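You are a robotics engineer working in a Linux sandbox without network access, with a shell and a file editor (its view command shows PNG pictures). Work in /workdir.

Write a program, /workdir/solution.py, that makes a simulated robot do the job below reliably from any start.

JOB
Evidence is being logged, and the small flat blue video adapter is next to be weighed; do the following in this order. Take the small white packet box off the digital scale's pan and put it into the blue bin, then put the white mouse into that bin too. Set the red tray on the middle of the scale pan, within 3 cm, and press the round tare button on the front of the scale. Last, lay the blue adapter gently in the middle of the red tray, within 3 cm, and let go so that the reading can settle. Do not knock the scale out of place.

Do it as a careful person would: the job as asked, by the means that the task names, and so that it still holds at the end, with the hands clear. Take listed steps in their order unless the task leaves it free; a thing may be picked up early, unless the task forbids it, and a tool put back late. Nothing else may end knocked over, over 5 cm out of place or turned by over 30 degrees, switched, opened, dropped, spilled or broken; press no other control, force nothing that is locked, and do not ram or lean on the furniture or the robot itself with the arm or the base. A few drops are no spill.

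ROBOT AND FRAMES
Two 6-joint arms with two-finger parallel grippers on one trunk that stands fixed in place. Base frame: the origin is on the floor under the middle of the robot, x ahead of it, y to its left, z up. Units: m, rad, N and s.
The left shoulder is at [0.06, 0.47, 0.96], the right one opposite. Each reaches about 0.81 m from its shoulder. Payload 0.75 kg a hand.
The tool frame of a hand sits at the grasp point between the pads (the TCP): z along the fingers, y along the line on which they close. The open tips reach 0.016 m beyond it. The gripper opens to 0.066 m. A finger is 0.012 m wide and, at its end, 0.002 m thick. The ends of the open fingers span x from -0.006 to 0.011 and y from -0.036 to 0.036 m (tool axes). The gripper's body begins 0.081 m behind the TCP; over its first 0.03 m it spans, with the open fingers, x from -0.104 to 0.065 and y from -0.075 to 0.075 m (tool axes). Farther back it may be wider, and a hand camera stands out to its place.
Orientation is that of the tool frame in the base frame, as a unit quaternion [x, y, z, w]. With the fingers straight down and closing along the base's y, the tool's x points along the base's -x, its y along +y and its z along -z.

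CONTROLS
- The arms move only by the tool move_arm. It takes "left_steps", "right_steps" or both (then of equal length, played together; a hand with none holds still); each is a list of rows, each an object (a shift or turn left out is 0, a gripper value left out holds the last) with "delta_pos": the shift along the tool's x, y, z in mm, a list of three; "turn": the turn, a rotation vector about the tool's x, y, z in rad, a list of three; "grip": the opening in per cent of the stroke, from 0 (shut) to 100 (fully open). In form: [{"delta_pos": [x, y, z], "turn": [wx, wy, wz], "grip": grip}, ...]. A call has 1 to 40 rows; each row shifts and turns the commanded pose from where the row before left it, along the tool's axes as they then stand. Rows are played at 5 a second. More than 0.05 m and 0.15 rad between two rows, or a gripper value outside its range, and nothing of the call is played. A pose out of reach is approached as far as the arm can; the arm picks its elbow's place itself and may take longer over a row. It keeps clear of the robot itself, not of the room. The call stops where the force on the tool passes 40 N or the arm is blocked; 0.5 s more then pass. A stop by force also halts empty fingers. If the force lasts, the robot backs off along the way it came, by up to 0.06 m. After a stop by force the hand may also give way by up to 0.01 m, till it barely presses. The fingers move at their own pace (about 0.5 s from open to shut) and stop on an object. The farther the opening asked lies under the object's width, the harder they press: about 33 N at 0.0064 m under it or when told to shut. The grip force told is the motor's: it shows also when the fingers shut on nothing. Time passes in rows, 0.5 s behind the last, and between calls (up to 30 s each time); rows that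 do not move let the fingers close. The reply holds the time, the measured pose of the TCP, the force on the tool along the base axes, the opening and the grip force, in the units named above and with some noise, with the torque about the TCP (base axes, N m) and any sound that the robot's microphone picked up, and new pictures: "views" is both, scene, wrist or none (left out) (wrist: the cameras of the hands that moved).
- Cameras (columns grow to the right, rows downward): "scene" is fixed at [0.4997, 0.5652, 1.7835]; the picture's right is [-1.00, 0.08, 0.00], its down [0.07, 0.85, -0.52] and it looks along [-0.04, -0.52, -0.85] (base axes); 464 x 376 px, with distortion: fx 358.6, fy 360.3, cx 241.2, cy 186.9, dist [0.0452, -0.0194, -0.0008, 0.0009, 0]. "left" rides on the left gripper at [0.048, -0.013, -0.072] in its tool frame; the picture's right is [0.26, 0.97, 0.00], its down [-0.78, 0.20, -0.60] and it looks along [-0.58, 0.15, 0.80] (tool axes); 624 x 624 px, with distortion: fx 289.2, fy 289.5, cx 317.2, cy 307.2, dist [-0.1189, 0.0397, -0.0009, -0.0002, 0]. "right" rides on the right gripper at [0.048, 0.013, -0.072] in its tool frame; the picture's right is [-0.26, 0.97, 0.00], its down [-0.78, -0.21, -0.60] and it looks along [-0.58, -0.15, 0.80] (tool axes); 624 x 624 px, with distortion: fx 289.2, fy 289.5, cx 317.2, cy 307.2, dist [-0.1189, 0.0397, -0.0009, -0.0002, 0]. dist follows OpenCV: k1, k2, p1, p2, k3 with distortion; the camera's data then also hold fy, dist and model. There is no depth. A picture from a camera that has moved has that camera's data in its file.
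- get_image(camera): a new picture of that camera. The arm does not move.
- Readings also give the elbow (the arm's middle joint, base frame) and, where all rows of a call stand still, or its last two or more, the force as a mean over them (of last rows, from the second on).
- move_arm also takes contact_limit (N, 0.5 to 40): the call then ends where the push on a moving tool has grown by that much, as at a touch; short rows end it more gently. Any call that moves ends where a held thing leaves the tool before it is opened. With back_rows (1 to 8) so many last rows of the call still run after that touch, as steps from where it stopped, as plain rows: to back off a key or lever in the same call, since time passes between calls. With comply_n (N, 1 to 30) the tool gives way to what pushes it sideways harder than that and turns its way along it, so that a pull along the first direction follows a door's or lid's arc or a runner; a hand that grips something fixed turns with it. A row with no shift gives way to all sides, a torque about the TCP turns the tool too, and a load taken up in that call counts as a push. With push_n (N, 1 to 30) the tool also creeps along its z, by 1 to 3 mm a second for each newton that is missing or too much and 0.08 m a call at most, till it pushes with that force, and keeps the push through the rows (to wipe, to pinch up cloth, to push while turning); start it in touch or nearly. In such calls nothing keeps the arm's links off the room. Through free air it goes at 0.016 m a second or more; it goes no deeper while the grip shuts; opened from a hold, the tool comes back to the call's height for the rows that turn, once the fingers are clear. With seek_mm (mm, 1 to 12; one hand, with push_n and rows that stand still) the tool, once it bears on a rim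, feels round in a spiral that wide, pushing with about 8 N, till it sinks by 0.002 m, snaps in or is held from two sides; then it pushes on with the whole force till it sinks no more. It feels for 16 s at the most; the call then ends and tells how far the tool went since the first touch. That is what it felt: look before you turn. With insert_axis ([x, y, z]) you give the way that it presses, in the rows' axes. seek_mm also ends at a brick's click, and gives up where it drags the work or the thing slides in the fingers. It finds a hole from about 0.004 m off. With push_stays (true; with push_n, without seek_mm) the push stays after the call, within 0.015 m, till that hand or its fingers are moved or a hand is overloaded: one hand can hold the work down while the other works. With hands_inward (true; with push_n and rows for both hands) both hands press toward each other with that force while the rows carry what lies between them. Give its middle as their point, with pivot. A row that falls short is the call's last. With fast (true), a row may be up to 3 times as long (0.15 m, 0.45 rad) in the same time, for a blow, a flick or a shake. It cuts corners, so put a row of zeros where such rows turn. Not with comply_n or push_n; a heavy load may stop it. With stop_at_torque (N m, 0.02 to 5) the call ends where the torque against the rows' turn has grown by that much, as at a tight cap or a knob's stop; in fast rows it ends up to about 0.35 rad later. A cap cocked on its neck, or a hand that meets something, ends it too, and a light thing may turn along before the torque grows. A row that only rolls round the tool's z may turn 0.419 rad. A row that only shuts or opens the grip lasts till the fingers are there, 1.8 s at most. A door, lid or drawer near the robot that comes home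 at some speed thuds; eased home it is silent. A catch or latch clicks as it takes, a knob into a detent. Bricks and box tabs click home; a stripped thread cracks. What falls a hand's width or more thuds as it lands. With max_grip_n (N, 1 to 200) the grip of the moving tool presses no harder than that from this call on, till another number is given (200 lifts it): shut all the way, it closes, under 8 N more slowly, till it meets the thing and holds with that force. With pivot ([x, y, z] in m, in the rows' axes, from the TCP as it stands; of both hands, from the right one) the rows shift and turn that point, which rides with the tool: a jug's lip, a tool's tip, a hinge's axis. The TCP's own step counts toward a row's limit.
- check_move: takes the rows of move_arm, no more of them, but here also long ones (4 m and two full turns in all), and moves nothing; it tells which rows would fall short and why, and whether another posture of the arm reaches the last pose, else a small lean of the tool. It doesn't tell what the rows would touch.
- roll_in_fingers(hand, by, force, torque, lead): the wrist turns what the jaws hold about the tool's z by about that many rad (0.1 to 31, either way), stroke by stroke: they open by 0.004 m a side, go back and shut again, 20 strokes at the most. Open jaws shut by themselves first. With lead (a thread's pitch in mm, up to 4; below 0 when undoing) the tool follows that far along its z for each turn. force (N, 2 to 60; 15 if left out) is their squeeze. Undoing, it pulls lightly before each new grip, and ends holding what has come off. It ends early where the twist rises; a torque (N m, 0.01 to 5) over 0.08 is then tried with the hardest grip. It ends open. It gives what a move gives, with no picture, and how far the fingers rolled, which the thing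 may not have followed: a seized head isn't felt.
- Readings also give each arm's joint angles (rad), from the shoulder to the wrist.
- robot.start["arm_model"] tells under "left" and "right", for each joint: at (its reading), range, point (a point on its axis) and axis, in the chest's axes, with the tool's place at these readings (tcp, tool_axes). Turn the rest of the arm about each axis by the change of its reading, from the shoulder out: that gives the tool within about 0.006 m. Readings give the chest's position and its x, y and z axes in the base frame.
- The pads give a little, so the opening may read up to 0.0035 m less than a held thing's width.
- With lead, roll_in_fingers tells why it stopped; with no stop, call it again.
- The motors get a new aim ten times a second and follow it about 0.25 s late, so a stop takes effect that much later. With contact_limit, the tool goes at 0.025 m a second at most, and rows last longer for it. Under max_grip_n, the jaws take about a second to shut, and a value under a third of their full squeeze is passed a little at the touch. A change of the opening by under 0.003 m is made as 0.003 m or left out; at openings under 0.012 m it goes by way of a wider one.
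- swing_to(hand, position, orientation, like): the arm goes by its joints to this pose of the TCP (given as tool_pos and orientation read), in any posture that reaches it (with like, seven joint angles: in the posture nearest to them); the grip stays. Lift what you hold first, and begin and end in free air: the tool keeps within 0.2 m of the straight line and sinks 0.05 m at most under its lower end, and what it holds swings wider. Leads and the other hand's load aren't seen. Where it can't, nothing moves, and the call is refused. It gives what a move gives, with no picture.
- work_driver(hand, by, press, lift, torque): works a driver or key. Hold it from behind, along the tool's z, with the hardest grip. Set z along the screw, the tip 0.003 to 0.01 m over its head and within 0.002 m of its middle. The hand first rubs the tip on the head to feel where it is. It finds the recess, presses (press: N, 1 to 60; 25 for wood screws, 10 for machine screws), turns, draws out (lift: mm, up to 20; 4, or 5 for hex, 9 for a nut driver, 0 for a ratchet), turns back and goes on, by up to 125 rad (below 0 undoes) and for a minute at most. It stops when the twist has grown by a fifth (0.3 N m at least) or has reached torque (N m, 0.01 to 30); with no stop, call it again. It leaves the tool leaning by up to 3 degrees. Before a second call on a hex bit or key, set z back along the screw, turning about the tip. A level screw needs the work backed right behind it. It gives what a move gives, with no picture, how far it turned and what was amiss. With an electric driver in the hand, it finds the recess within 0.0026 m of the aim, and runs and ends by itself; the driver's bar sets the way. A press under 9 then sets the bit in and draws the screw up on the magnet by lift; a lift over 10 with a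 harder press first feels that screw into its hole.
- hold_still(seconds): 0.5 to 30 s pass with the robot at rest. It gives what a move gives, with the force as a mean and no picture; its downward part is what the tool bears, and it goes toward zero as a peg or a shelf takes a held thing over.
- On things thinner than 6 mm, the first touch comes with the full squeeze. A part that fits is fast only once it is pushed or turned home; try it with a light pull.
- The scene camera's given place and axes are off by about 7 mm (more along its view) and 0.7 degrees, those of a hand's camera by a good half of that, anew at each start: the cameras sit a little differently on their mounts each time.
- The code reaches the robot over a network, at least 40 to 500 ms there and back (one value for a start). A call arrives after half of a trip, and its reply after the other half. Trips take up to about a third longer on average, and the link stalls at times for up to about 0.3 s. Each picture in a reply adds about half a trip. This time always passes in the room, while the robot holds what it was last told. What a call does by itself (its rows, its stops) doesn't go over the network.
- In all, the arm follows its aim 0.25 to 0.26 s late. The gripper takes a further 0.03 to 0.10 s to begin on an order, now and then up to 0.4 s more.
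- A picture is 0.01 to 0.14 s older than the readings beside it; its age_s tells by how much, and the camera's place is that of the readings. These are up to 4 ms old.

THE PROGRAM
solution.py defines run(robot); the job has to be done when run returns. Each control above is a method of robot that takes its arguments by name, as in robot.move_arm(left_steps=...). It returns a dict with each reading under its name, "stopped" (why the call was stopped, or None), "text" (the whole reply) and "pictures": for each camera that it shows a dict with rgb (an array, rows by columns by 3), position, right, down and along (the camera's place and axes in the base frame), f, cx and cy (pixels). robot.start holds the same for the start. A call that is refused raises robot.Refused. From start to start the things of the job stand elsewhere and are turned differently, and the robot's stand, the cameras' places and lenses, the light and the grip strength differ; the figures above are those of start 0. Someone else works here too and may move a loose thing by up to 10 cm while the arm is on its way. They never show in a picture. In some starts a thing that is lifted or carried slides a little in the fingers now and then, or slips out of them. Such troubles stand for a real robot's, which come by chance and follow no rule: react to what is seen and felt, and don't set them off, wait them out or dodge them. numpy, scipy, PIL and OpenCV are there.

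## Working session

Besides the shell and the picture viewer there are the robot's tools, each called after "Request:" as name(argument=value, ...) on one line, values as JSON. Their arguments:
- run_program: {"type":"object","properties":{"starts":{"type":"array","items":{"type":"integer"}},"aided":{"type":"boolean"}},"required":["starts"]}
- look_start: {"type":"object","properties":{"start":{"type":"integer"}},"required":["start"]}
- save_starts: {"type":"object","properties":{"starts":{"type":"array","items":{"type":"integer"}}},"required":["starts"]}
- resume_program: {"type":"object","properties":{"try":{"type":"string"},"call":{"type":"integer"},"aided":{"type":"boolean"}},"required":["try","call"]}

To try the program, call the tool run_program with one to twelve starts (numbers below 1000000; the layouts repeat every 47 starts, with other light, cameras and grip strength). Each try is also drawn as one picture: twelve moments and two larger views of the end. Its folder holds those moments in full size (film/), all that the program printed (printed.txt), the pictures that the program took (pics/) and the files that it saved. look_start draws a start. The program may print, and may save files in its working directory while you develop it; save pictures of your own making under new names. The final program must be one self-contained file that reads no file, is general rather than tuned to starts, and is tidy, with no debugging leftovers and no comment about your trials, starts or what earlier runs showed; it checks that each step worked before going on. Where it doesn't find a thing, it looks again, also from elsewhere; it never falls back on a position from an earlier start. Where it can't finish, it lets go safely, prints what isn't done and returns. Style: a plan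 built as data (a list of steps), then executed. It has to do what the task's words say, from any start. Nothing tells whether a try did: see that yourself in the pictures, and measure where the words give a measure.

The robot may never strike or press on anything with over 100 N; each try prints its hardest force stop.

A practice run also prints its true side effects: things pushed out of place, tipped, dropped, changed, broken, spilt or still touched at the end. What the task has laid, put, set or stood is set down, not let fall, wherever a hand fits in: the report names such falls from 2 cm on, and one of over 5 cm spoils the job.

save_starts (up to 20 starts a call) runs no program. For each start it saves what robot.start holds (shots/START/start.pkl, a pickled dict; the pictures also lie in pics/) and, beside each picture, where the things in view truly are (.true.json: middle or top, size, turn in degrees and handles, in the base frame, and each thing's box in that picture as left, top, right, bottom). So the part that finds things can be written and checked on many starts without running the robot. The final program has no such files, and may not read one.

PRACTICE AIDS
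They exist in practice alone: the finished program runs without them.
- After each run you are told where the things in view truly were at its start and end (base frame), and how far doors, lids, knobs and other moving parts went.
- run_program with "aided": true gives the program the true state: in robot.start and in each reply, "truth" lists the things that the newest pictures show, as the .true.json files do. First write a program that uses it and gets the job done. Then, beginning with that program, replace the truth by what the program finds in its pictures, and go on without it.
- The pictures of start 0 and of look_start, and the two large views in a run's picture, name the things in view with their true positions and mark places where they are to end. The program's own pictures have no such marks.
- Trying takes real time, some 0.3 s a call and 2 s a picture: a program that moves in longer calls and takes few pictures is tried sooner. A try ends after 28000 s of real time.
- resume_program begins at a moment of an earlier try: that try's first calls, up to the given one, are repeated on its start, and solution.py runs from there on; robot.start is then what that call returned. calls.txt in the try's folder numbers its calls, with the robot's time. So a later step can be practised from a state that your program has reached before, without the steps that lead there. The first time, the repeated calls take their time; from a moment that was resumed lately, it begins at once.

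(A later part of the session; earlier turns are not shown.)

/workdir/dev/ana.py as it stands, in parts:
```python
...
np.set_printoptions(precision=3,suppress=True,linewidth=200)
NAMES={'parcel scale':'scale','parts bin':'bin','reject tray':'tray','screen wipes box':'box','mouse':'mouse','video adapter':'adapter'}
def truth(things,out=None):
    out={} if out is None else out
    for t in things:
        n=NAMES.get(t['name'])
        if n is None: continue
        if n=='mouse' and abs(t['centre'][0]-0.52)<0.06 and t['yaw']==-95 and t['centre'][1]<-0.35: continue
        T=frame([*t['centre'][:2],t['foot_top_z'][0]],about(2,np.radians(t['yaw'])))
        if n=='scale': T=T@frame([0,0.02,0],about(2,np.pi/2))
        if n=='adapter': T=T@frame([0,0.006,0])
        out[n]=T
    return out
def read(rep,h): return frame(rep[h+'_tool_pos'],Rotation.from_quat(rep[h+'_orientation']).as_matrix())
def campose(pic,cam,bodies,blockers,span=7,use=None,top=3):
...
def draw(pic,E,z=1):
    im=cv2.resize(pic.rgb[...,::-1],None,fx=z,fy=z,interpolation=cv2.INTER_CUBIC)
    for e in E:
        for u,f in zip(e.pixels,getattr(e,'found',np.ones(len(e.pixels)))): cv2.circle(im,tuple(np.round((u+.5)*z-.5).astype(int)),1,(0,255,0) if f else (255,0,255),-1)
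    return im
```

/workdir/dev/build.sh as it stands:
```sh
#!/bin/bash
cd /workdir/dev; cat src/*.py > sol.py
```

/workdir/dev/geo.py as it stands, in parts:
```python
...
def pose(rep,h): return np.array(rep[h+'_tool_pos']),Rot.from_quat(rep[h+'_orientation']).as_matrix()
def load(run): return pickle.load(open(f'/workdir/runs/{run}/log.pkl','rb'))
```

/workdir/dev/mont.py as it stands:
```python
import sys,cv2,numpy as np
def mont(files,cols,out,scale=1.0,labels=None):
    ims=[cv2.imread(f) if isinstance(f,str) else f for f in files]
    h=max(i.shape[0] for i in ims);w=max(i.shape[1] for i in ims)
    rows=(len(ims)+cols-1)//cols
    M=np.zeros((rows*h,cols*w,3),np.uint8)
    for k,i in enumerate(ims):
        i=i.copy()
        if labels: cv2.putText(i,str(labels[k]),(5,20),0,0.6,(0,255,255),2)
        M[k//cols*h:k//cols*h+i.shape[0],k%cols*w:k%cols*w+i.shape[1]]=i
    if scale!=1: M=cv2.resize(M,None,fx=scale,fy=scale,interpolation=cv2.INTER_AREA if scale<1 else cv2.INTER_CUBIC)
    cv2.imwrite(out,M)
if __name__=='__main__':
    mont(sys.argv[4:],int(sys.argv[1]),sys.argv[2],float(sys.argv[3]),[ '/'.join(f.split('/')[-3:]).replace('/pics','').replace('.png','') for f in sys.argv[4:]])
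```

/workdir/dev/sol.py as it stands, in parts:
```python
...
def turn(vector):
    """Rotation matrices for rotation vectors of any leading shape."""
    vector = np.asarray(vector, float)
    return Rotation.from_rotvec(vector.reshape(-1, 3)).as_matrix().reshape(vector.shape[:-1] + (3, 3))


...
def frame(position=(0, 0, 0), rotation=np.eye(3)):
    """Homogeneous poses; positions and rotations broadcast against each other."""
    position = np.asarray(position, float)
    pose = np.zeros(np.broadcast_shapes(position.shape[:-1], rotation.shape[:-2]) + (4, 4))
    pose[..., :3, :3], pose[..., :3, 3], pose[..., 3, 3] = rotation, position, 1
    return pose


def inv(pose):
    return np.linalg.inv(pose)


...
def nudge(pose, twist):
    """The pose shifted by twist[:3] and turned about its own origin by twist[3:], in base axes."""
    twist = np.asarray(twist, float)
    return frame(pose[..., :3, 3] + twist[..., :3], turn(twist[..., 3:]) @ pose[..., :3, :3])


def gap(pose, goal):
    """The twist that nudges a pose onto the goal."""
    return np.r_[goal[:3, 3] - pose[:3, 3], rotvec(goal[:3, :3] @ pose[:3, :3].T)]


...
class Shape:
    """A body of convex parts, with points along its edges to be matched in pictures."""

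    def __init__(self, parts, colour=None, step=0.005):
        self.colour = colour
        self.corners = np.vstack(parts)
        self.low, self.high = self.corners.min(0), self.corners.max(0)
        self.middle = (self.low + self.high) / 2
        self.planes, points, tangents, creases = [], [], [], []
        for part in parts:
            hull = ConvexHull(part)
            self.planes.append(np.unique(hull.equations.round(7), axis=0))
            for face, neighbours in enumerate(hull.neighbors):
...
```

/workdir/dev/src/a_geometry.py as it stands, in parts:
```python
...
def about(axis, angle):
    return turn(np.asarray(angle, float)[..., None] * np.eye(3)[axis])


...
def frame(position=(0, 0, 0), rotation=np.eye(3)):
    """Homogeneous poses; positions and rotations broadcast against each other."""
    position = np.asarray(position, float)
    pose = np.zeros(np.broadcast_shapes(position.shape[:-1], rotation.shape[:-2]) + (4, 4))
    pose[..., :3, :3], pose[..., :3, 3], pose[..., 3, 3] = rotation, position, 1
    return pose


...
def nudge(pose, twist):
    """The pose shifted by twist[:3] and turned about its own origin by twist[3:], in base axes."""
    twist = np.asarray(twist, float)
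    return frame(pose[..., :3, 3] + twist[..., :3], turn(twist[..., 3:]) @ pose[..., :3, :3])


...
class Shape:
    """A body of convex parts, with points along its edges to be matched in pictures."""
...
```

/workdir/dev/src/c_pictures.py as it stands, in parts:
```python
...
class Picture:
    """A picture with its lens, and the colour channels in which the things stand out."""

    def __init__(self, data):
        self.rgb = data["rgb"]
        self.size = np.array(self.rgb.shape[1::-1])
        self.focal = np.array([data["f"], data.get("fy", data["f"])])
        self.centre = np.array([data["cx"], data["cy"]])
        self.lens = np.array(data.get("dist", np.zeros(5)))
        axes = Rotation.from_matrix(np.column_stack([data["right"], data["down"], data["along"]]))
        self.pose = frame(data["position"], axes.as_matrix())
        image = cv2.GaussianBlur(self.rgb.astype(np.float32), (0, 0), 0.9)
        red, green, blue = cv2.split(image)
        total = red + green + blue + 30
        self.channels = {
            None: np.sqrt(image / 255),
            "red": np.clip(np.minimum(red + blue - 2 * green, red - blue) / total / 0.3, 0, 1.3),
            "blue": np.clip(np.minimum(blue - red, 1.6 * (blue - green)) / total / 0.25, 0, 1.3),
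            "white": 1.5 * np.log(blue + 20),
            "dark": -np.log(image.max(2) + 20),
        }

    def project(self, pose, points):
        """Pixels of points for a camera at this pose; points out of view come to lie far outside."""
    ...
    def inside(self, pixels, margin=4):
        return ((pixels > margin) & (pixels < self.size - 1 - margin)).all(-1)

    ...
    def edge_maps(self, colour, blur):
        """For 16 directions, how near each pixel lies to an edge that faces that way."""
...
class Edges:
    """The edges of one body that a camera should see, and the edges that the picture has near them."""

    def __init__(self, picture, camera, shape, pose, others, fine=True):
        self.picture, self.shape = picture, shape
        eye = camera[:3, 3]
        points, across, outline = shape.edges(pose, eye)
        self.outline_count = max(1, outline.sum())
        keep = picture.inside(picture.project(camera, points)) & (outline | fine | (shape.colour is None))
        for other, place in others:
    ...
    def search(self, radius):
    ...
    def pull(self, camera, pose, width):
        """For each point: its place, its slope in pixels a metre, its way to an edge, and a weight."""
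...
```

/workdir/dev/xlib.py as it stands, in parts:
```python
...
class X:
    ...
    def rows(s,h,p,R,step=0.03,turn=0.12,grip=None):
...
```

View /workdir/dev/m1.png

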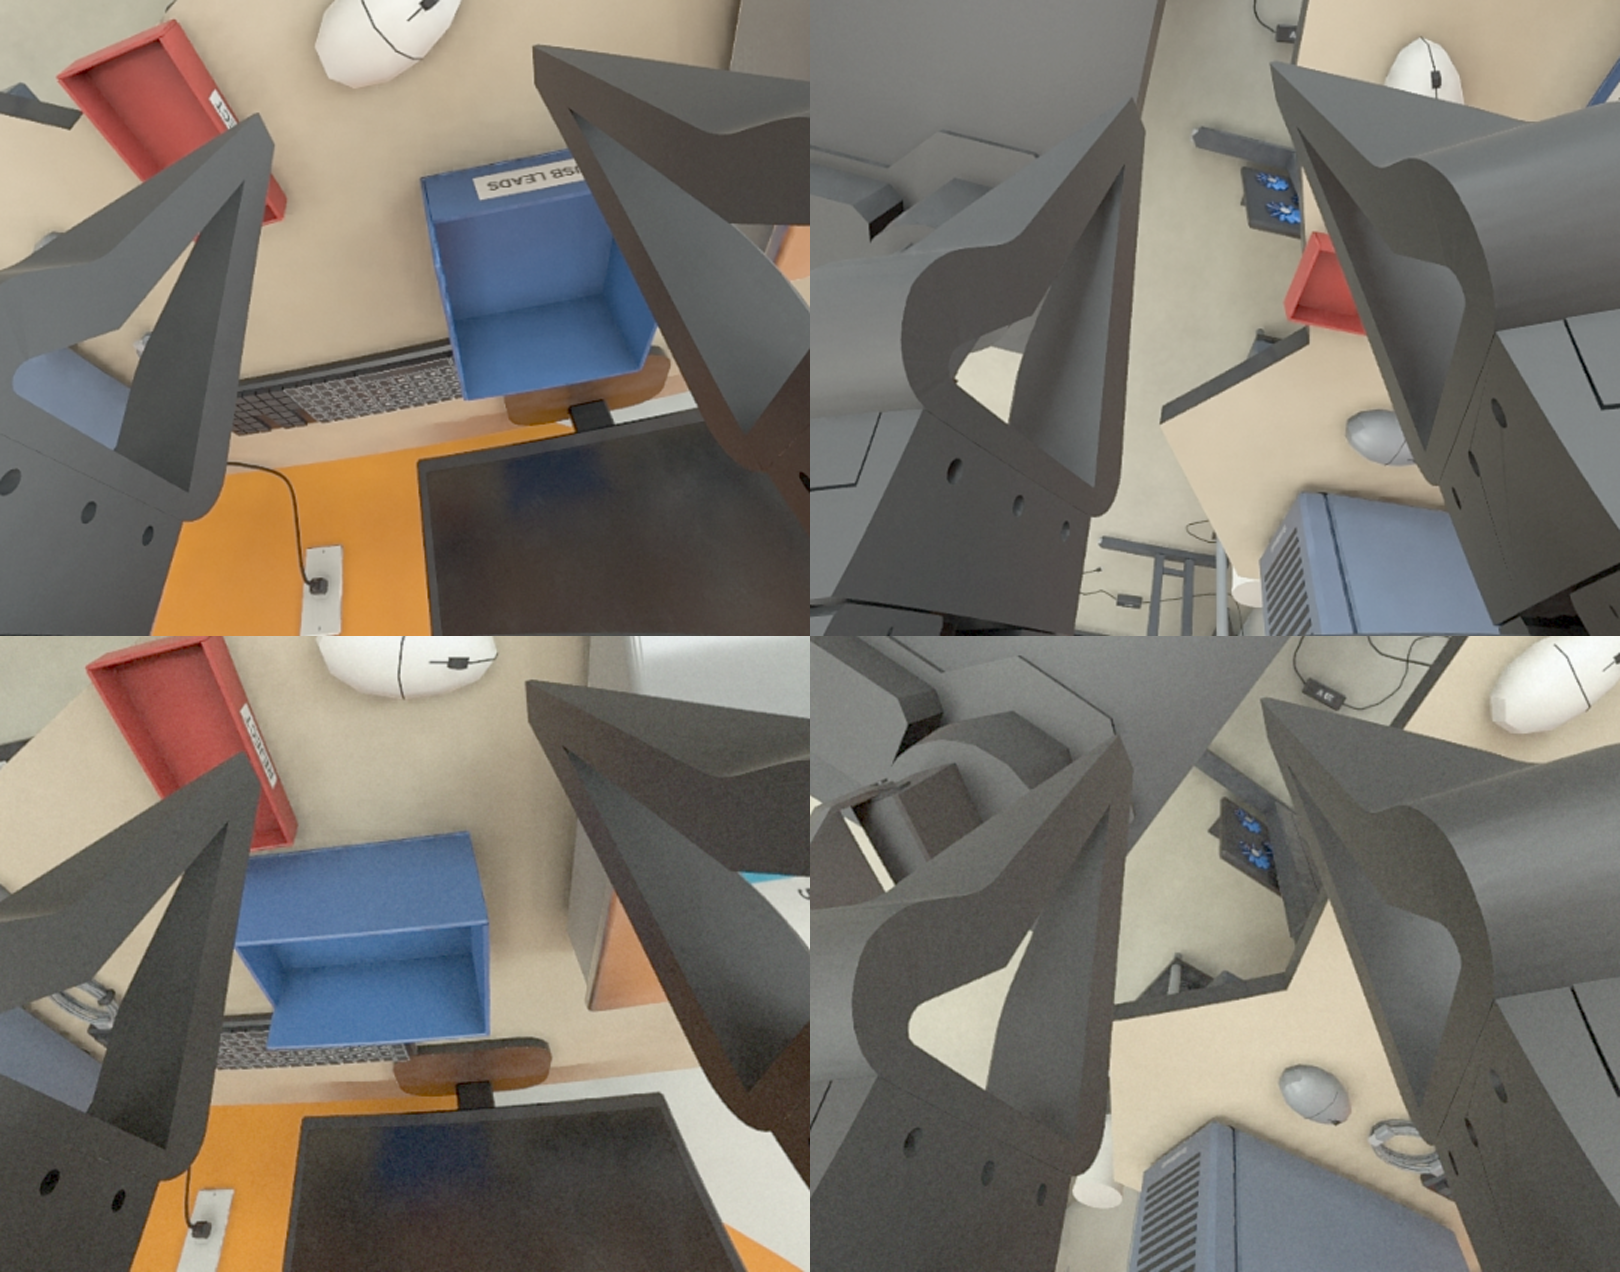

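```bash
cd /workdir/dev; cat > t9.py <<'E'
from ana import *
from mont import mont
from scipy.optimize import least_squares
V=[]
for run in['005_start5','005_start8','005_start13']:
    L=pickle.load(open(f'../runs/{run}/log.pkl','rb'));G=[];n=0
    for i,(tag,rep,_) in enumerate(L):
        if tag in('finger','mouse'):
            pic=Picture(rep['pictures']['right']);G.append((pic,inv(read(rep,'right'))@pic.pose,rep['right_gripper_width']))
    V.append(G)
for s in range(0,60,2):
    st=pickle.load(open(f'../shots/{s}/start.pkl','rb'))
    for h in('left','right'):
        pic=Picture(st['pictures'][h]);V.append([(pic,inv(read(st,h))@pic.pose,st[h+'_gripper_width'])])
for G in V:
    for pic,_,_ in G: pic.channels={None:pic.channels[None],'dark':pic.channels['dark']}
print(V[0][0][1],V[3][0][1],V[4][0][1],V[6][0][1],[g[2] for g in V[0]],[G[0][2] for G in V[3:13]])
def corners(p):
    a0,y0,t0,a1,y1,t1,zt=p
    return np.array([(x*half,y,z) for half,inner,outer,z in((a0,y0,t0,zt),(a1,y1,t1,-0.03)) for x in(-1,1) for y in(inner,outer)])
def side(w): return [frame([0,s*w/2,0],about(2,np.pi*(s<0))) for s in(-1,1)]
p=np.array([0.006,0,0.002,0.017,0.002,0.012,0.016])
D=np.zeros((len(V),6));prior=np.array([0.003]*3+[0.005]*3)**-2.
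for it in range(7):
    S=Shape([corners(p)],'dark',0.001);k=S.points[:,2]>-0.025;S.points,S.tangents,S.creases=S.points[k],S.tangents[k],S.creases[k]
    C=corners(p);dC=[(corners(p+1e-5*e)-C)/1e-5 for e in np.eye(7)]
    n=7+6*len(V);HH=np.zeros((n,n));bb=np.zeros(n);ims=[];sc=[]
    for gi,G in enumerate(V):
        for r,ws in((14,(6,5,4,3,2)),(5,(2,1.5,1.2,1.2))):
            E=[(Edges(pic,nudge(c,D[gi]),S,T,[(S,T2)],False),c,T) for pic,c,w in G for T,T2 in (side(w),side(w)[::-1])]
            for e,_,_ in E: e.search(r)
            for wd in ws:
                H=np.diag(prior);b=-prior*D[gi];rows=[]
                for e,c,T in E:
                    cam=nudge(c,D[gi]);P,g,way,w=e.pull(cam,T,wd);A=-np.c_[g,np.cross(P-cam[:3,3],g)];w=w/(9*wd**2)
                    H=H+A.T@(A*w[:,None]);b=b+A.T@(w*way);rows.append((e,T,g,A,w,way))
                st=np.linalg.solve(H,b);D[gi]+=st
        sc.append(np.mean([e.found.mean() for e,_,_ in E]))
        idx=np.r_[:7,7+6*gi:13+6*gi]
        HH[idx[7:],idx[7:]]+=prior;bb[idx[7:]]-=prior*D[gi]
        for e,T,g,A,w,way in rows:
            # barycentric on nearest model edge
            B=np.zeros((len(e.local),8))
            best=np.full(len(e.local),9.)
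            for i,j in itertools.combinations(range(8),2):
                t=np.clip((e.local-C[i])@(C[j]-C[i])/((C[j]-C[i])**2).sum(),0,1);d=np.linalg.norm(C[i]+t[:,None]*(C[j]-C[i])-e.local,axis=1);m=d<best
                B[m]=0;B[m,i]=1-t[m];B[m,j]=t[m];best=np.minimum(best,d)
            Ap=np.stack([((B@d)@T[:3,:3].T*g).sum(1) for d in dC],1);F=np.c_[Ap,A]
            w=w*(sc[-1]>0.5)
            HH[np.ix_(idx,idx)]+=F.T@(F*w[:,None]);bb[idx]+=F.T@(w*(way-A@st))
        if gi<3: ims+=[draw(G[k][0],[e for e,_,_ in E[2*k:2*k+2]],2)[350:950,200:1200] for k in(1,9)]
    HH[:7,:7]+=np.diag(np.array([0.003]*6+[0.0005])**-2.);bb[6]+=(0.016-p[6])/0.0005**2
    x=np.linalg.solve(HH,bb);p=p+x[:7];D+=x[7:].reshape(-1,6)
    ok=np.array(sc)>0.5
    print(p*1000,np.round(np.percentile(sc,[10,50,90]),2),D[ok].mean(0)*1000,D[ok].std(0)*1000)
print(D[:3]*1000)
mont(ims,2,'m1.png',0.8)
E
OMP_NUM_THREADS=1 python3 t9.py
```

```text
[[-0.257 -0.776 -0.576  0.049]
 [ 0.967 -0.207 -0.152  0.013]
 [-0.001 -0.596  0.803 -0.073]
 [ 0.     0.     0.     1.   ]] [[ 0.256 -0.775 -0.578  0.049]
 [ 0.967  0.205  0.152 -0.013]
 [ 0.001 -0.597  0.802 -0.073]
 [ 0.     0.     0.     1.   ]] [[-0.256 -0.776 -0.577  0.048]
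 [ 0.967 -0.205 -0.153  0.012]
 [ 0.    -0.597  0.802 -0.073]
 [ 0.     0.     0.     1.   ]] [[-0.253 -0.777 -0.576  0.047]
 [ 0.967 -0.204 -0.15   0.013]
 [-0.001 -0.595  0.803 -0.074]
 [ 0.     0.     0.     1.   ]] [0.066, 0.066, 0.066, 0.066, 0.066, 0.066, 0.066, 0.066, 0.05, 0.0328, 0.0168, 0.0] [0.066, 0.066, 0.066, 0.066, 0.066, 0.066, 0.066, 0.066, 0.0659, 0.0659]
[ 5.191  0.038  2.426 17.258  2.611 13.005 16.054] [0.28 0.74 0.9 ] [-1.702  0.335 -0.012 -0.512 -0.96   0.316] [1.77  1.71  3.071 3.688 1.627 3.925]
[ 4.952  0.265  2.443 17.121  2.869 14.341 16.268] [0.29 0.94 1.  ] [-1.686  0.258 -0.127 -0.504 -1.333  0.741] [1.966 1.923 3.346 4.263 1.605 4.729]
[ 4.979  0.526  2.524 17.026  3.085 15.566 16.656] [0.3  0.95 1.  ] [-1.379  0.241 -0.419 -0.89  -1.587  0.96 ] [2.074 2.053 3.58  4.443 1.566 4.456]
[ 5.021  0.716  2.613 16.905  3.203 16.471 16.821] [0.29 0.96 1.  ] [-1.221  0.178 -0.529 -1.006 -1.7    0.767] [2.197 2.123 3.793 4.568 1.566 4.158]
[ 5.058  0.834  2.69  16.829  3.266 17.129 17.007] [0.3  0.96 1.  ] [-1.053  0.172 -0.665 -1.1   -1.759  0.741] [2.215 2.135 3.764 4.666 1.541 4.095]
[ 5.083  0.912  2.738 16.76   3.297 17.602 17.114] [0.32 0.96 1.  ] [-0.937  0.17  -0.738 -1.143 -1.829  0.741] [2.217 2.139 3.773 4.761 1.561 4.092]
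[ 5.102  0.963  2.762 16.702  3.312 17.963 17.185] [0.3  0.96 1.  ] [-0.861  0.169 -0.785 -1.193 -1.851  0.755] [2.221 2.144 3.779 4.827 1.53  4.113]
[[  1.042  -2.043  -3.379  -8.908   1.724   6.595]
 [  0.508  -1.302  -0.739 -16.542  -5.139   0.748]
 [ -3.826   0.45    3.081 -11.638  -2.661  -5.934]]
```

View /workdir/dev/m1.png

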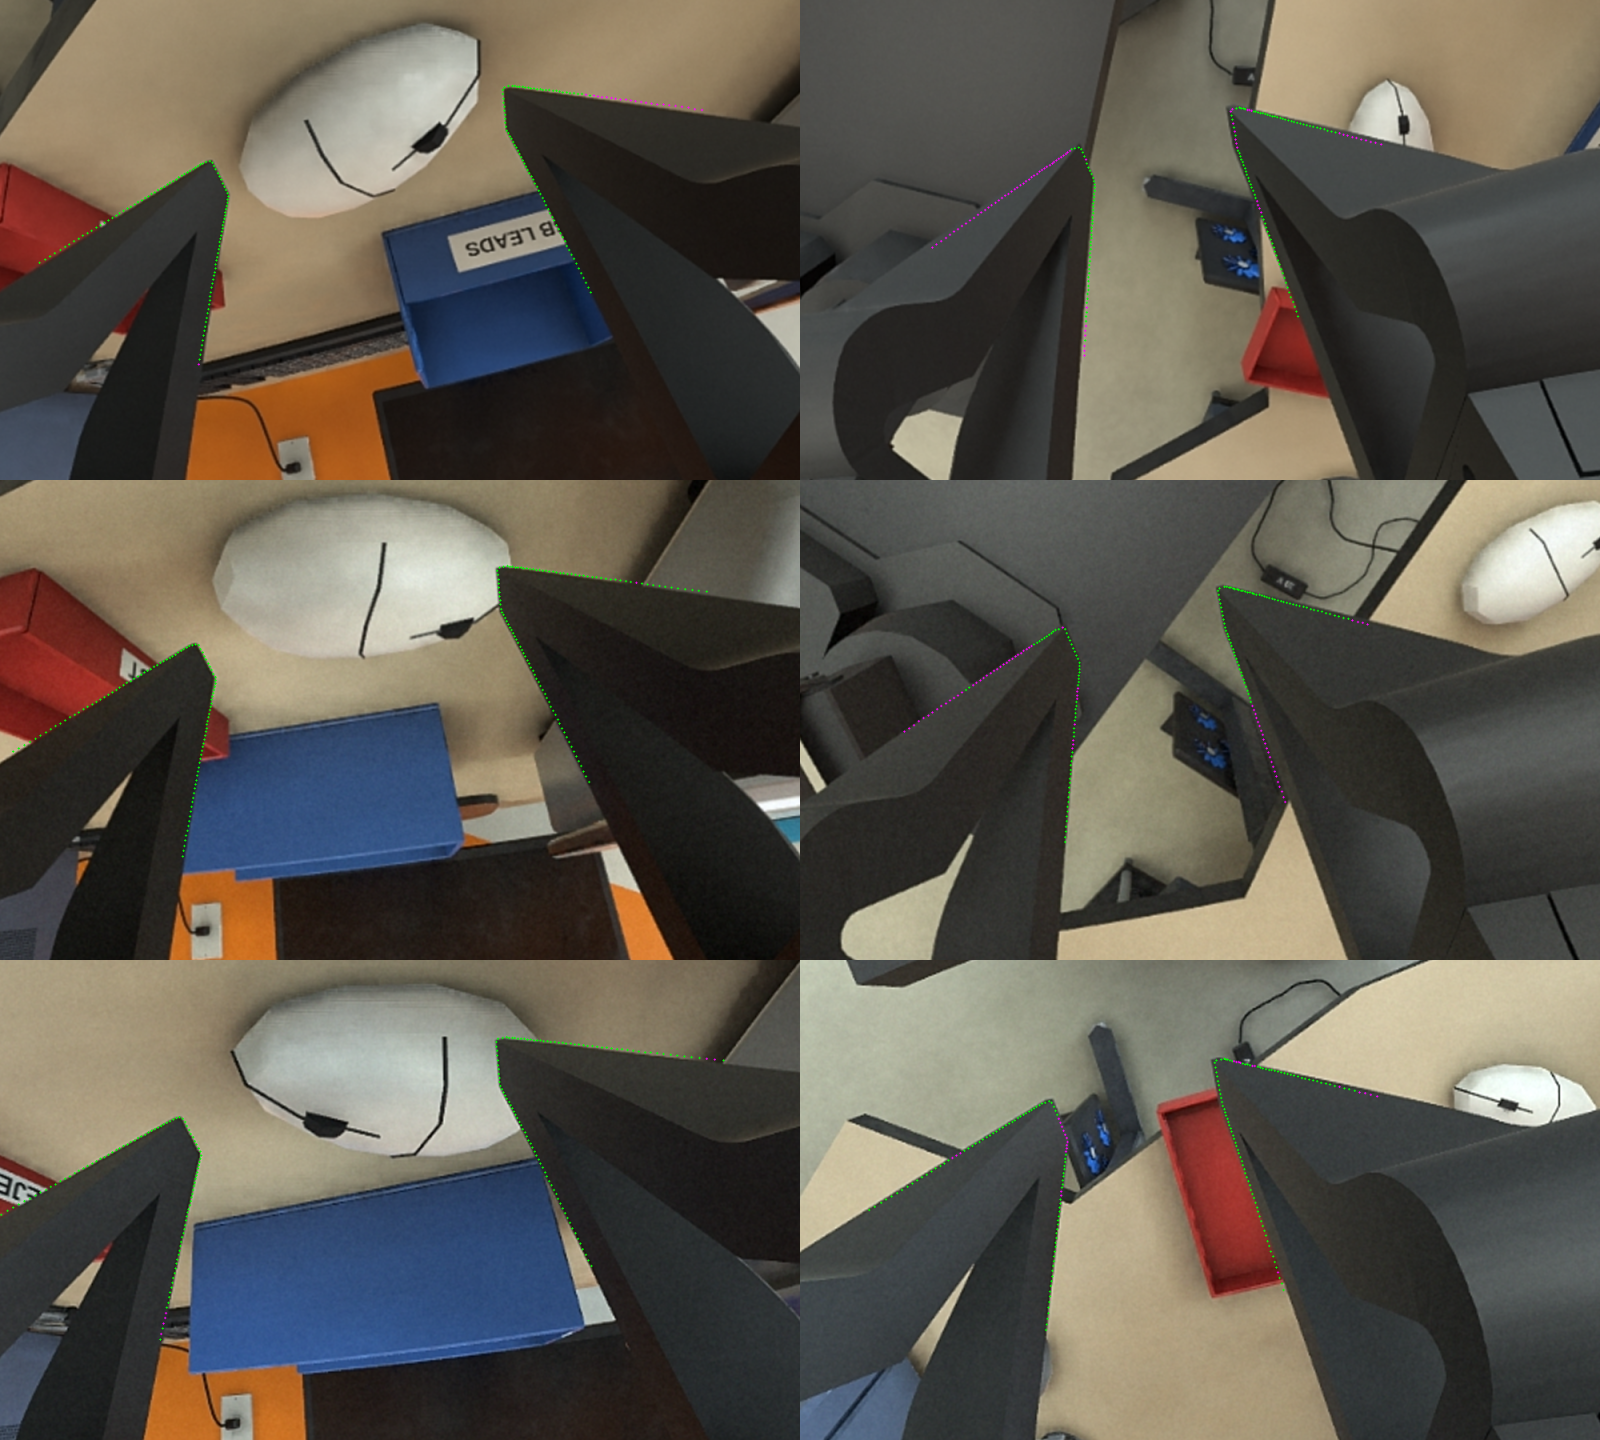

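```bash
cd /workdir/dev; cat > t8.py <<'E'
from ana import *
from mont import mont
ims=[]
for run in ['004_start0','005_start5','005_start8','005_start13']:
    L=pickle.load(open(f'../runs/{run}/log.pkl','rb'))
    for tag,rep,c in L:
        for cam,d in rep.get('pictures',{}).items():
            for t in rep.get('truth',[]):
                if t['name']=='video adapter' and cam=='left':
                    pic=Picture(d);u=pic.project(pic.pose,[t['centre']])[0];dist=np.linalg.norm(pic.pose[:3,3]-t['centre'])
                    if pic.inside(u,10):
                        r=int(16/dist)+25
                        im=np.pad(d['rgb'][...,::-1],((300,300),(300,300),(0,0)));x,y=(u+300).astype(int)
                        ims.append((dist,cv2.resize(im[y-r:y+r,x-r:x+r],(400,400),interpolation=cv2.INTER_CUBIC)))
ims.sort(key=lambda a:a[0])
print([round(a[0],2) for a in ims])
mont([a[1] for a in ims[:12]],4,'m1.png')
E
python3 t8.py
```

```text
[np.float64(0.15), np.float64(0.23), np.float64(0.36), np.float64(0.36), np.float64(0.36), np.float64(0.37), np.float64(0.37), np.float64(0.37), np.float64(0.38), np.float64(0.38), np.float64(0.38), np.float64(0.38), np.float64(0.38), np.float64(0.39), np.float64(0.39), np.float64(0.39), np.float64(0.39), np.float64(0.4), np.float64(0.4), np.float64(0.4), np.float64(0.4), np.float64(0.4), np.float64(0.4), np.float64(0.42), np.float64(0.42), np.float64(0.42), np.float64(0.42), np.float64(0.42), np.float64(0.42), np.float64(0.42), np.float64(0.43), np.float64(0.43), np.float64(0.43), np.float64(0.44), np.float64(0.44), np.float64(0.45), np.float64(0.45), np.float64(0.46), np.float64(0.47), np.float64(0.49), np.float64(0.49), np.float64(0.5), np.float64(0.51), np.float64(0.52), np.float64(0.52), np.float64(0.53), np.float64(0.53), np.float64(0.56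)]
```

View /workdir/dev/m1.png

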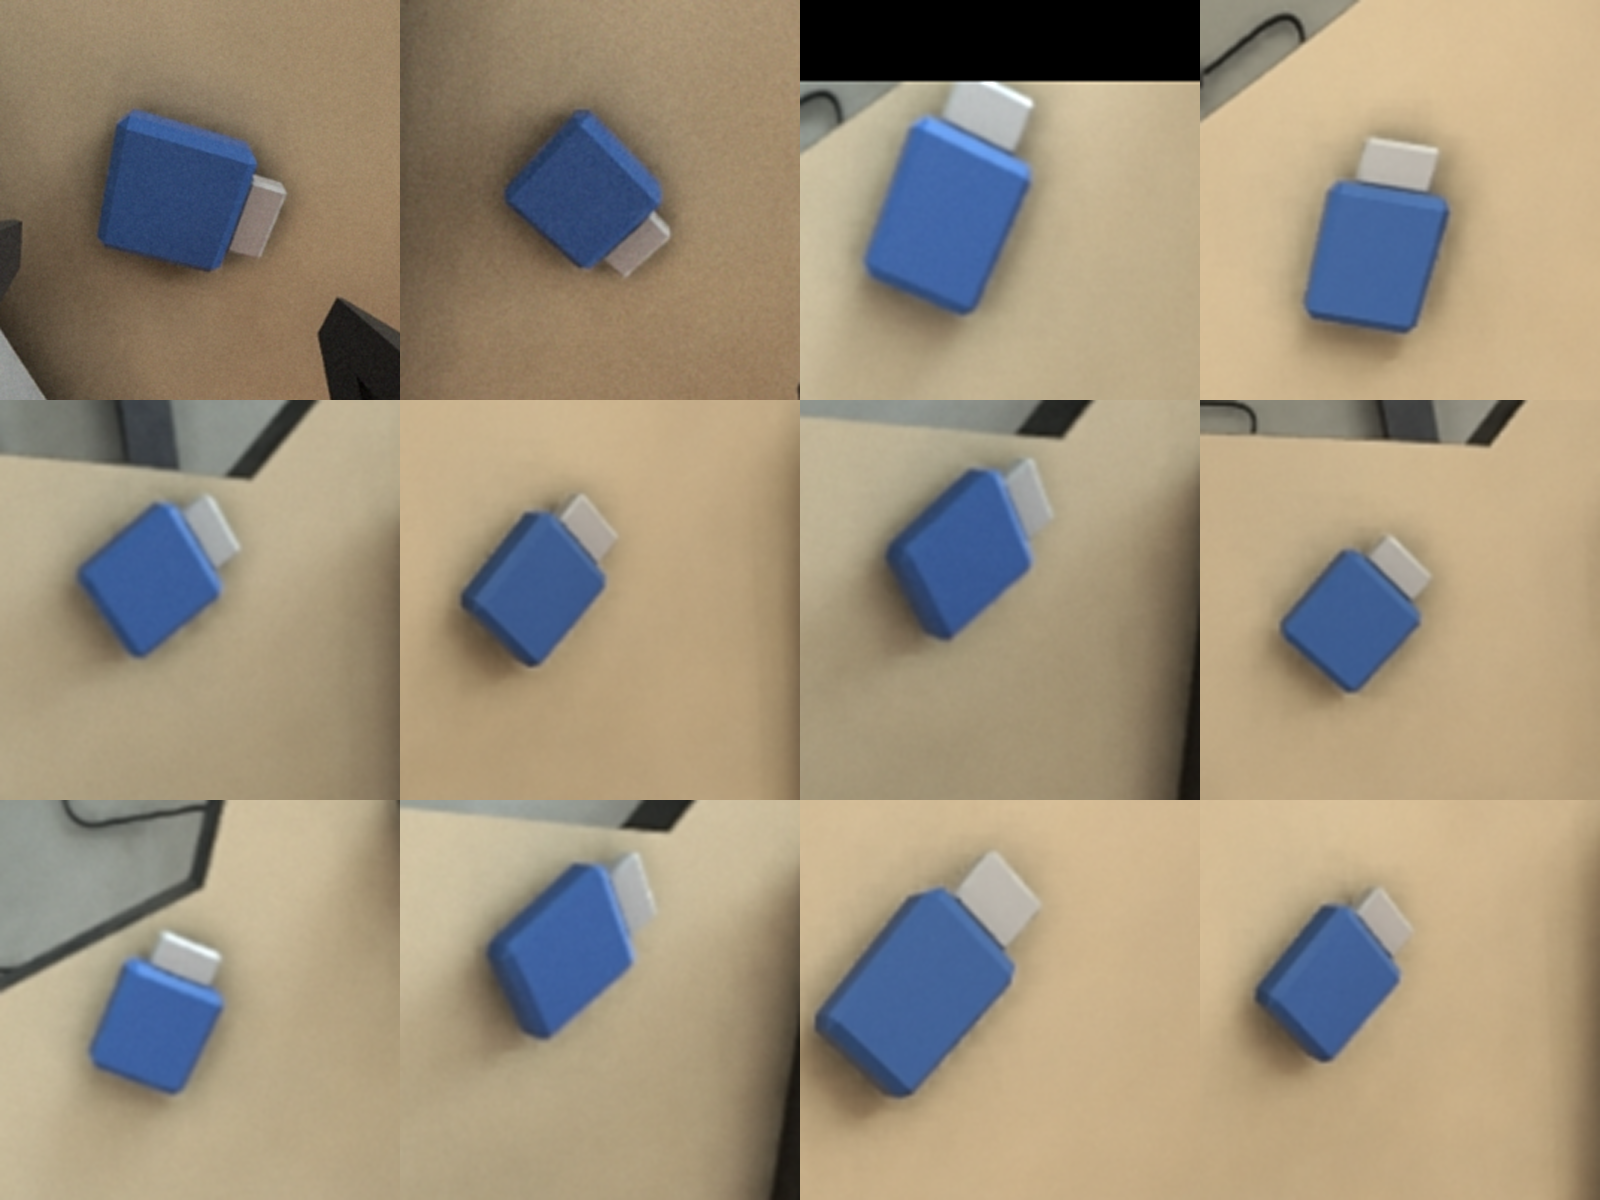

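```bash
cd /workdir/dev; mkdir -p old; cp -r src old/src1; cp sol.py old/sol1.py
cat > src/a_geometry.py <<'E'
"""Clear the scale, tare it with the red tray on it, and lay the blue adapter in the tray.

The things are found by matching the edges of their models in the pictures. The same matches tell
where the hands truly are, so each grasp and each setting down is aimed by what was last seen.
"""
import copy
import itertools
from dataclasses import dataclass

import cv2
import numpy as np
from scipy.spatial import ConvexHull
from scipy.spatial.transform import Rotation

UP = np.array([0.0, 0.0, 1.0])
DEGREE = np.pi / 180
RANDOM = np.random.default_rng(0)


# ---------------------------------------------------------------- geometry

def turn(vector):
    """Rotation matrices for rotation vectors of any leading shape."""
    vector = np.asarray(vector, float)
    return Rotation.from_rotvec(vector.reshape(-1, 3)).as_matrix().reshape(vector.shape[:-1] + (3, 3))


def about(axis, angle):
    return turn(np.asarray(angle, float)[..., None] * np.eye(3)[axis])


def rotvec(matrix):
    return Rotation.from_matrix(matrix.reshape(-1, 3, 3)).as_rotvec().reshape(matrix.shape[:-1])


def frame(position=(0, 0, 0), rotation=np.eye(3)):
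    """Homogeneous poses; positions and rotations broadcast against each other."""
    position = np.asarray(position, float)
    pose = np.zeros(np.broadcast_shapes(position.shape[:-1], rotation.shape[:-2]) + (4, 4))
    pose[..., :3, :3], pose[..., :3, 3], pose[..., 3, 3] = rotation, position, 1
    return pose


def inv(pose):
    return np.linalg.inv(pose)


def apply(pose, points):
    return np.asarray(points, float) @ np.swapaxes(pose[..., :3, :3], -1, -2) + pose[..., None, :3, 3]


def shift(pose, way):
    return frame(pose[..., :3, 3] + way, pose[..., :3, :3])


def nudge(pose, twist):
    """The pose shifted by twist[:3] and turned about its own origin by twist[3:], in base axes."""
    return frame(pose[..., :3, 3] + twist[..., :3], turn(twist[..., 3:]) @ pose[..., :3, :3])


def gap(pose, goal):
    """The twist that nudges a pose onto the goal."""
    rotation = goal[..., :3, :3] @ np.swapaxes(pose[..., :3, :3], -1, -2)
    return np.concatenate([goal[..., :3, 3] - pose[..., :3, 3], rotvec(rotation)], -1)


def length(vectors):
    return np.linalg.norm(vectors, axis=-1)


def near(pose, other, distance, angle):
    twist = gap(pose, other)
    return length(twist[:3]) < distance and length(twist[3:]) < angle


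def unit(vectors):
    return vectors / (length(vectors)[..., None] + 1e-12)


def block(x, y, z):
    return np.array(list(itertools.product(x, y, z)), float)


def ring(radius, count):
    angle = (np.arange(count) + 0.5) * 2 * np.pi / count
    return radius * np.c_[np.cos(angle), np.sin(angle), np.zeros(count)]


class Shape:
    """A body of convex parts, with points along its edges to be matched in pictures.

    The parts have the named colour, the plain parts have none that is of use.
    """

    def __init__(self, parts=(), colour=None, plain_parts=(), step=0.005, lowest_edge=-1.0):
        self.colour = colour
        self.tinted_parts = np.array([True] * len(parts) + [False] * len(plain_parts))
        self.corners = np.vstack([*parts, *plain_parts])
        self.low, self.high = self.corners.min(0), self.corners.max(0)
        self.middle = (self.low + self.high) / 2
        self.planes, edges = [], []
        for part, tinted in zip([*parts, *plain_parts], self.tinted_parts):
            hull = ConvexHull(part)
            self.planes.append(np.unique(hull.equations.round(7), axis=0))
            for face, neighbours in enumerate(hull.neighbors):
                for corner, other in enumerate(neighbours):
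                    flatness = hull.equations[face, :3] @ hull.equations[other, :3]
                    if other < face or flatness > 0.9999:
                        continue
                    start, end = part[np.delete(hull.simplices[face], corner)]
                    count = max(1, round(length(end - start) / step))
                    edges += [(point, unit(end - start), flatness < 0.6, tinted)
                              for point in start + np.outer((np.arange(count) + 0.5) / count, end - start)
                              if point[2] > lowest_edge]
        self.points, self.tangents, self.creases, self.tinted = map(np.array, zip(*edges))

    def hits(self, pose, targets, shrink=0.0, reach=1.0):
        """For each part, which sight lines from the origin to the targets pass through it."""
        origin = inv(pose)[:3, 3]
        lines = (targets @ pose[:3, :3]).T
        hits = []
        for planes in self.planes:
            slope = planes[:, :3] @ lines + 1e-12
            crossing = -(planes[:, :3] @ origin + planes[:, 3] + shrink)[:, None] / slope
            hits.append(np.where(slope < 0, crossing, 0).max(0) < np.where(slope > 0, crossing, reach).min(0))
        return np.array(hits)

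    def distance(self, pose, points, limit=0.08):
        """Distance of points from the body, up to the limit; a little low beside corners, negative inside."""
        local = apply(inv(pose), points)
        close = (np.abs(local - self.middle) < (self.high - self.low) / 2 + limit).all(-1)
        flat, apart = local[close].T.astype(np.float32), np.full(close.shape, limit)
        apart[close] = np.min([(planes[:, :3] @ flat + planes[:, 3:]).max(0, initial=-1)
                               for planes in map(np.float32, self.planes)], axis=0)
        return apart

    def edges(self, pose):
        """Edge points seen from the origin, the way out across each, and which are outline, and coloured."""
        points = apply(pose, self.points)
        across = unit(np.cross(points, self.tangents @ pose[:3, :3].T))
        alike = self.tinted_parts[:, None] | ~self.tinted
        left, right = ((self.hits(pose, points + side * 2e-5 * across, reach=9.0) & alike).any(0) for side in (-1, 1))
        outline = left != right
        across[right & outline] *= -1
        keep = outline | self.creases
        keep[keep] = ~self.hits(pose, points[keep], shrink=0.0003).any(0)
        return points[keep], across[keep], outline[keep], (outline & self.tinted)[keep]
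E
cat > src/b_things.py <<'E'


# ---------------------------------------------------------------- the things of the job
# Each thing has its origin on the surface under it; the scale's lies under the middle of its pan.

DESK_TOP = 0.84
PAN_HALF, PAN_TOP = np.array([0.113, 0.159]), 0.105
BIN_HALF, BIN_HEIGHT, BIN_FLOOR, BIN_WALL = np.array([0.085, 0.105]), 0.09, 0.007, 0.003
TRAY_HALF, TRAY_HEIGHT, TRAY_FLOOR, TRAY_WALL = np.array([0.08, 0.04]), 0.025, 0.006, 0.004
BUTTON = frame([-0.164, -0.06, 0.066], about(1, -np.arcsin(0.51)))
DISPLAY = frame([0.13, 0.0, 0.372])


def open_box(half, height, floor, wall, front_height):
    (a, b), c = half, half - wall
    return [block((-a, -c[0]), (-b, b), (0, height)), block((c[0], a), (-b, b), (0, height)),
            block((-c[0], c[0]), (c[1], b), (0, height)), block((-c[0], c[0]), (-b, -c[1]), (0, front_height)),
            block((-c[0], c[0]), (-c[1], c[1]), (0, floor))]


def scale_parts():
    profile = [(-0.201, 0.011), (-0.201, 0.04), (-0.118, 0.088), (0.13, 0.088), (0.13, 0.011)]
    return [np.array([(x, y, z) for x, z in profile for y in (-0.1475, 0.1475)]),
            block((-PAN_HALF[0], PAN_HALF[0]), (-PAN_HALF[1], PAN_HALF[1]), (PAN_TOP - 0.006, PAN_TOP - 0.001)),
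            np.vstack([ring(0.0125, 12) + (0.144, 0, z) for z in (0.05, 0.322)]),
            block((0.13, 0.158), (-0.0895, 0.0895), (0.3215, 0.422)),
            apply(BUTTON, np.vstack([ring(0.01, 12) + z * UP for z in (-0.003, 0.001)]))]


def mouse_dome():
    points = [(0.0307 * np.sin(a) * u * (1 - 0.075 * np.cos(a)), 0.0528 * np.cos(a) - 0.0007,
               max(0.0, 0.0074 + 0.029 * np.sin(a) * v))
              for a in np.linspace(0, np.pi, 11) for u, v, _ in ring(1, 14)]
    return np.unique(np.round(points, 6), axis=0)


def adapter_body():
    return np.vstack([block((-a, a), (-b, b), heights) for a, b, heights in (
        (0.02, 0.017, (0.003, 0.013)), (0.017, 0.02, (0.003, 0.013)), (0.017, 0.017, (0, 0.016)))])


SHAPES = {
    "scale": Shape(plain_parts=scale_parts(), step=0.008),
    "bin": Shape(open_box(BIN_HALF, BIN_HEIGHT, BIN_FLOOR, BIN_WALL, 0.048), "blue", step=0.007),
    "tray": Shape(open_box(TRAY_HALF, TRAY_HEIGHT, TRAY_FLOOR, TRAY_WALL, TRAY_HEIGHT), "red"),
    "box": Shape(plain_parts=[block((-0.0375, 0.0375), (-0.025, 0.025), (0, 0.11))]),
    "mouse": Shape([mouse_dome()], "white", step=0.005),
    "adapter": Shape([adapter_body()], "blue", [block((-0.011, 0.011), (-0.032, -0.02), (0.005, 0.011))], 0.003),
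}

# What things can be set on: its height over the owner's origin and its half size.
SURFACES = {"scale": (PAN_TOP, PAN_HALF), "bin": (BIN_FLOOR, BIN_HALF - BIN_WALL),
            "tray": (TRAY_FLOOR, TRAY_HALF - TRAY_WALL)}

# The ways a thing can rest, if more than upright, and the turns to try when looking for it.
RESTS = {"box": [np.eye(3), about(1, np.pi / 2), about(0, np.pi / 2)]}
TURNS = {"scale": 0.7, "tray": np.pi / 2, "box": np.pi / 2}


def resting(name, rotation, spot):
    """The pose of a thing so turned that has its middle over the spot and its lowest point level with it."""
    shape = SHAPES[name]
    offset = rotation @ shape.middle
    offset[..., 2] = (rotation[..., 2, :] @ shape.corners.T).min(-1)
    return frame(spot - offset, rotation)


def middle(name, pose):
    return pose[..., :3, :3] @ SHAPES[name].middle + pose[..., :3, 3]
E
cat > src/c_arms.py <<'E'


# ---------------------------------------------------------------- the arms

SHOULDERS = {"left": np.array([0.06, 0.47, 0.96]), "right": np.array([0.06, -0.47, 0.96])}
UPPER_ARM, FOREARM, HAND = 0.3059, 0.3, 0.1997
REACH = 0.597
FULL_OPENING, TIP = 0.066, 0.016
DOWN = np.diag([-1.0, 1.0, -1.0])


def other_side(side):
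    return "left" if side == "right" else "right"


def elbow_of(side, joints):
    return SHOULDERS[side] + (about(2, joints[..., 0]) @ about(1, joints[..., 1]))[..., 2] * UPPER_ARM


def wrist_of(tool):
    return tool[..., :3, 3] - HAND * tool[..., :3, 2]


def tool_of(side, joints):
    swing, lift, bend, twist, flex, roll = np.moveaxis(joints, -1, 0)
    forearm = about(2, swing) @ about(1, lift + bend)
    hand = forearm @ about(2, twist) @ about(1, flex) @ about(2, roll)
    return frame(elbow_of(side, joints) + forearm[..., 2] * FOREARM + hand[..., 2] * HAND, hand)


def joints_of(side, tool):
    """Joint angles, elbow up, for a pose of the tool."""
    x, y, z = np.moveaxis(wrist_of(tool) - SHOULDERS[side], -1, 0)
    bend = np.arccos(np.clip((x * x + y * y + z * z - UPPER_ARM ** 2 - FOREARM ** 2) / (2 * UPPER_ARM * FOREARM), -1, 1))
    swing = np.arctan2(y, x)
    lift = np.arctan2(np.hypot(x, y), z) - np.arctan2(FOREARM * np.sin(bend), UPPER_ARM + FOREARM * np.cos(bend))
    hand = about(1, -lift - bend) @ about(2, -swing) @ tool[..., :3, :3]
    return np.stack([swing, lift, bend, np.arctan2(hand[..., 1, 2], hand[..., 0, 2]),
                     np.arccos(np.clip(hand[..., 2, 2], -1, 1)), np.arctan2(hand[..., 2, 1], -hand[..., 2, 0])], -1)


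def overreach(side, tool):
    return length(wrist_of(tool) - SHOULDERS[side]) - REACH


def within_reach(side, tool):
    """The pose, drawn level towards the shoulder if the arm is too short for it."""
    arm = wrist_of(tool) - SHOULDERS[side]
    level = arm * (1, 1, 0)
    excess = length(level) - np.sqrt(np.maximum(REACH ** 2 - arm[..., 2] ** 2, 0.01))
    return shift(tool, -np.maximum(excess, 0)[..., None] * unit(level))


def pointing(heading, tilt):
    """The tool tilted from straight down towards the heading, with its camera on the underside."""
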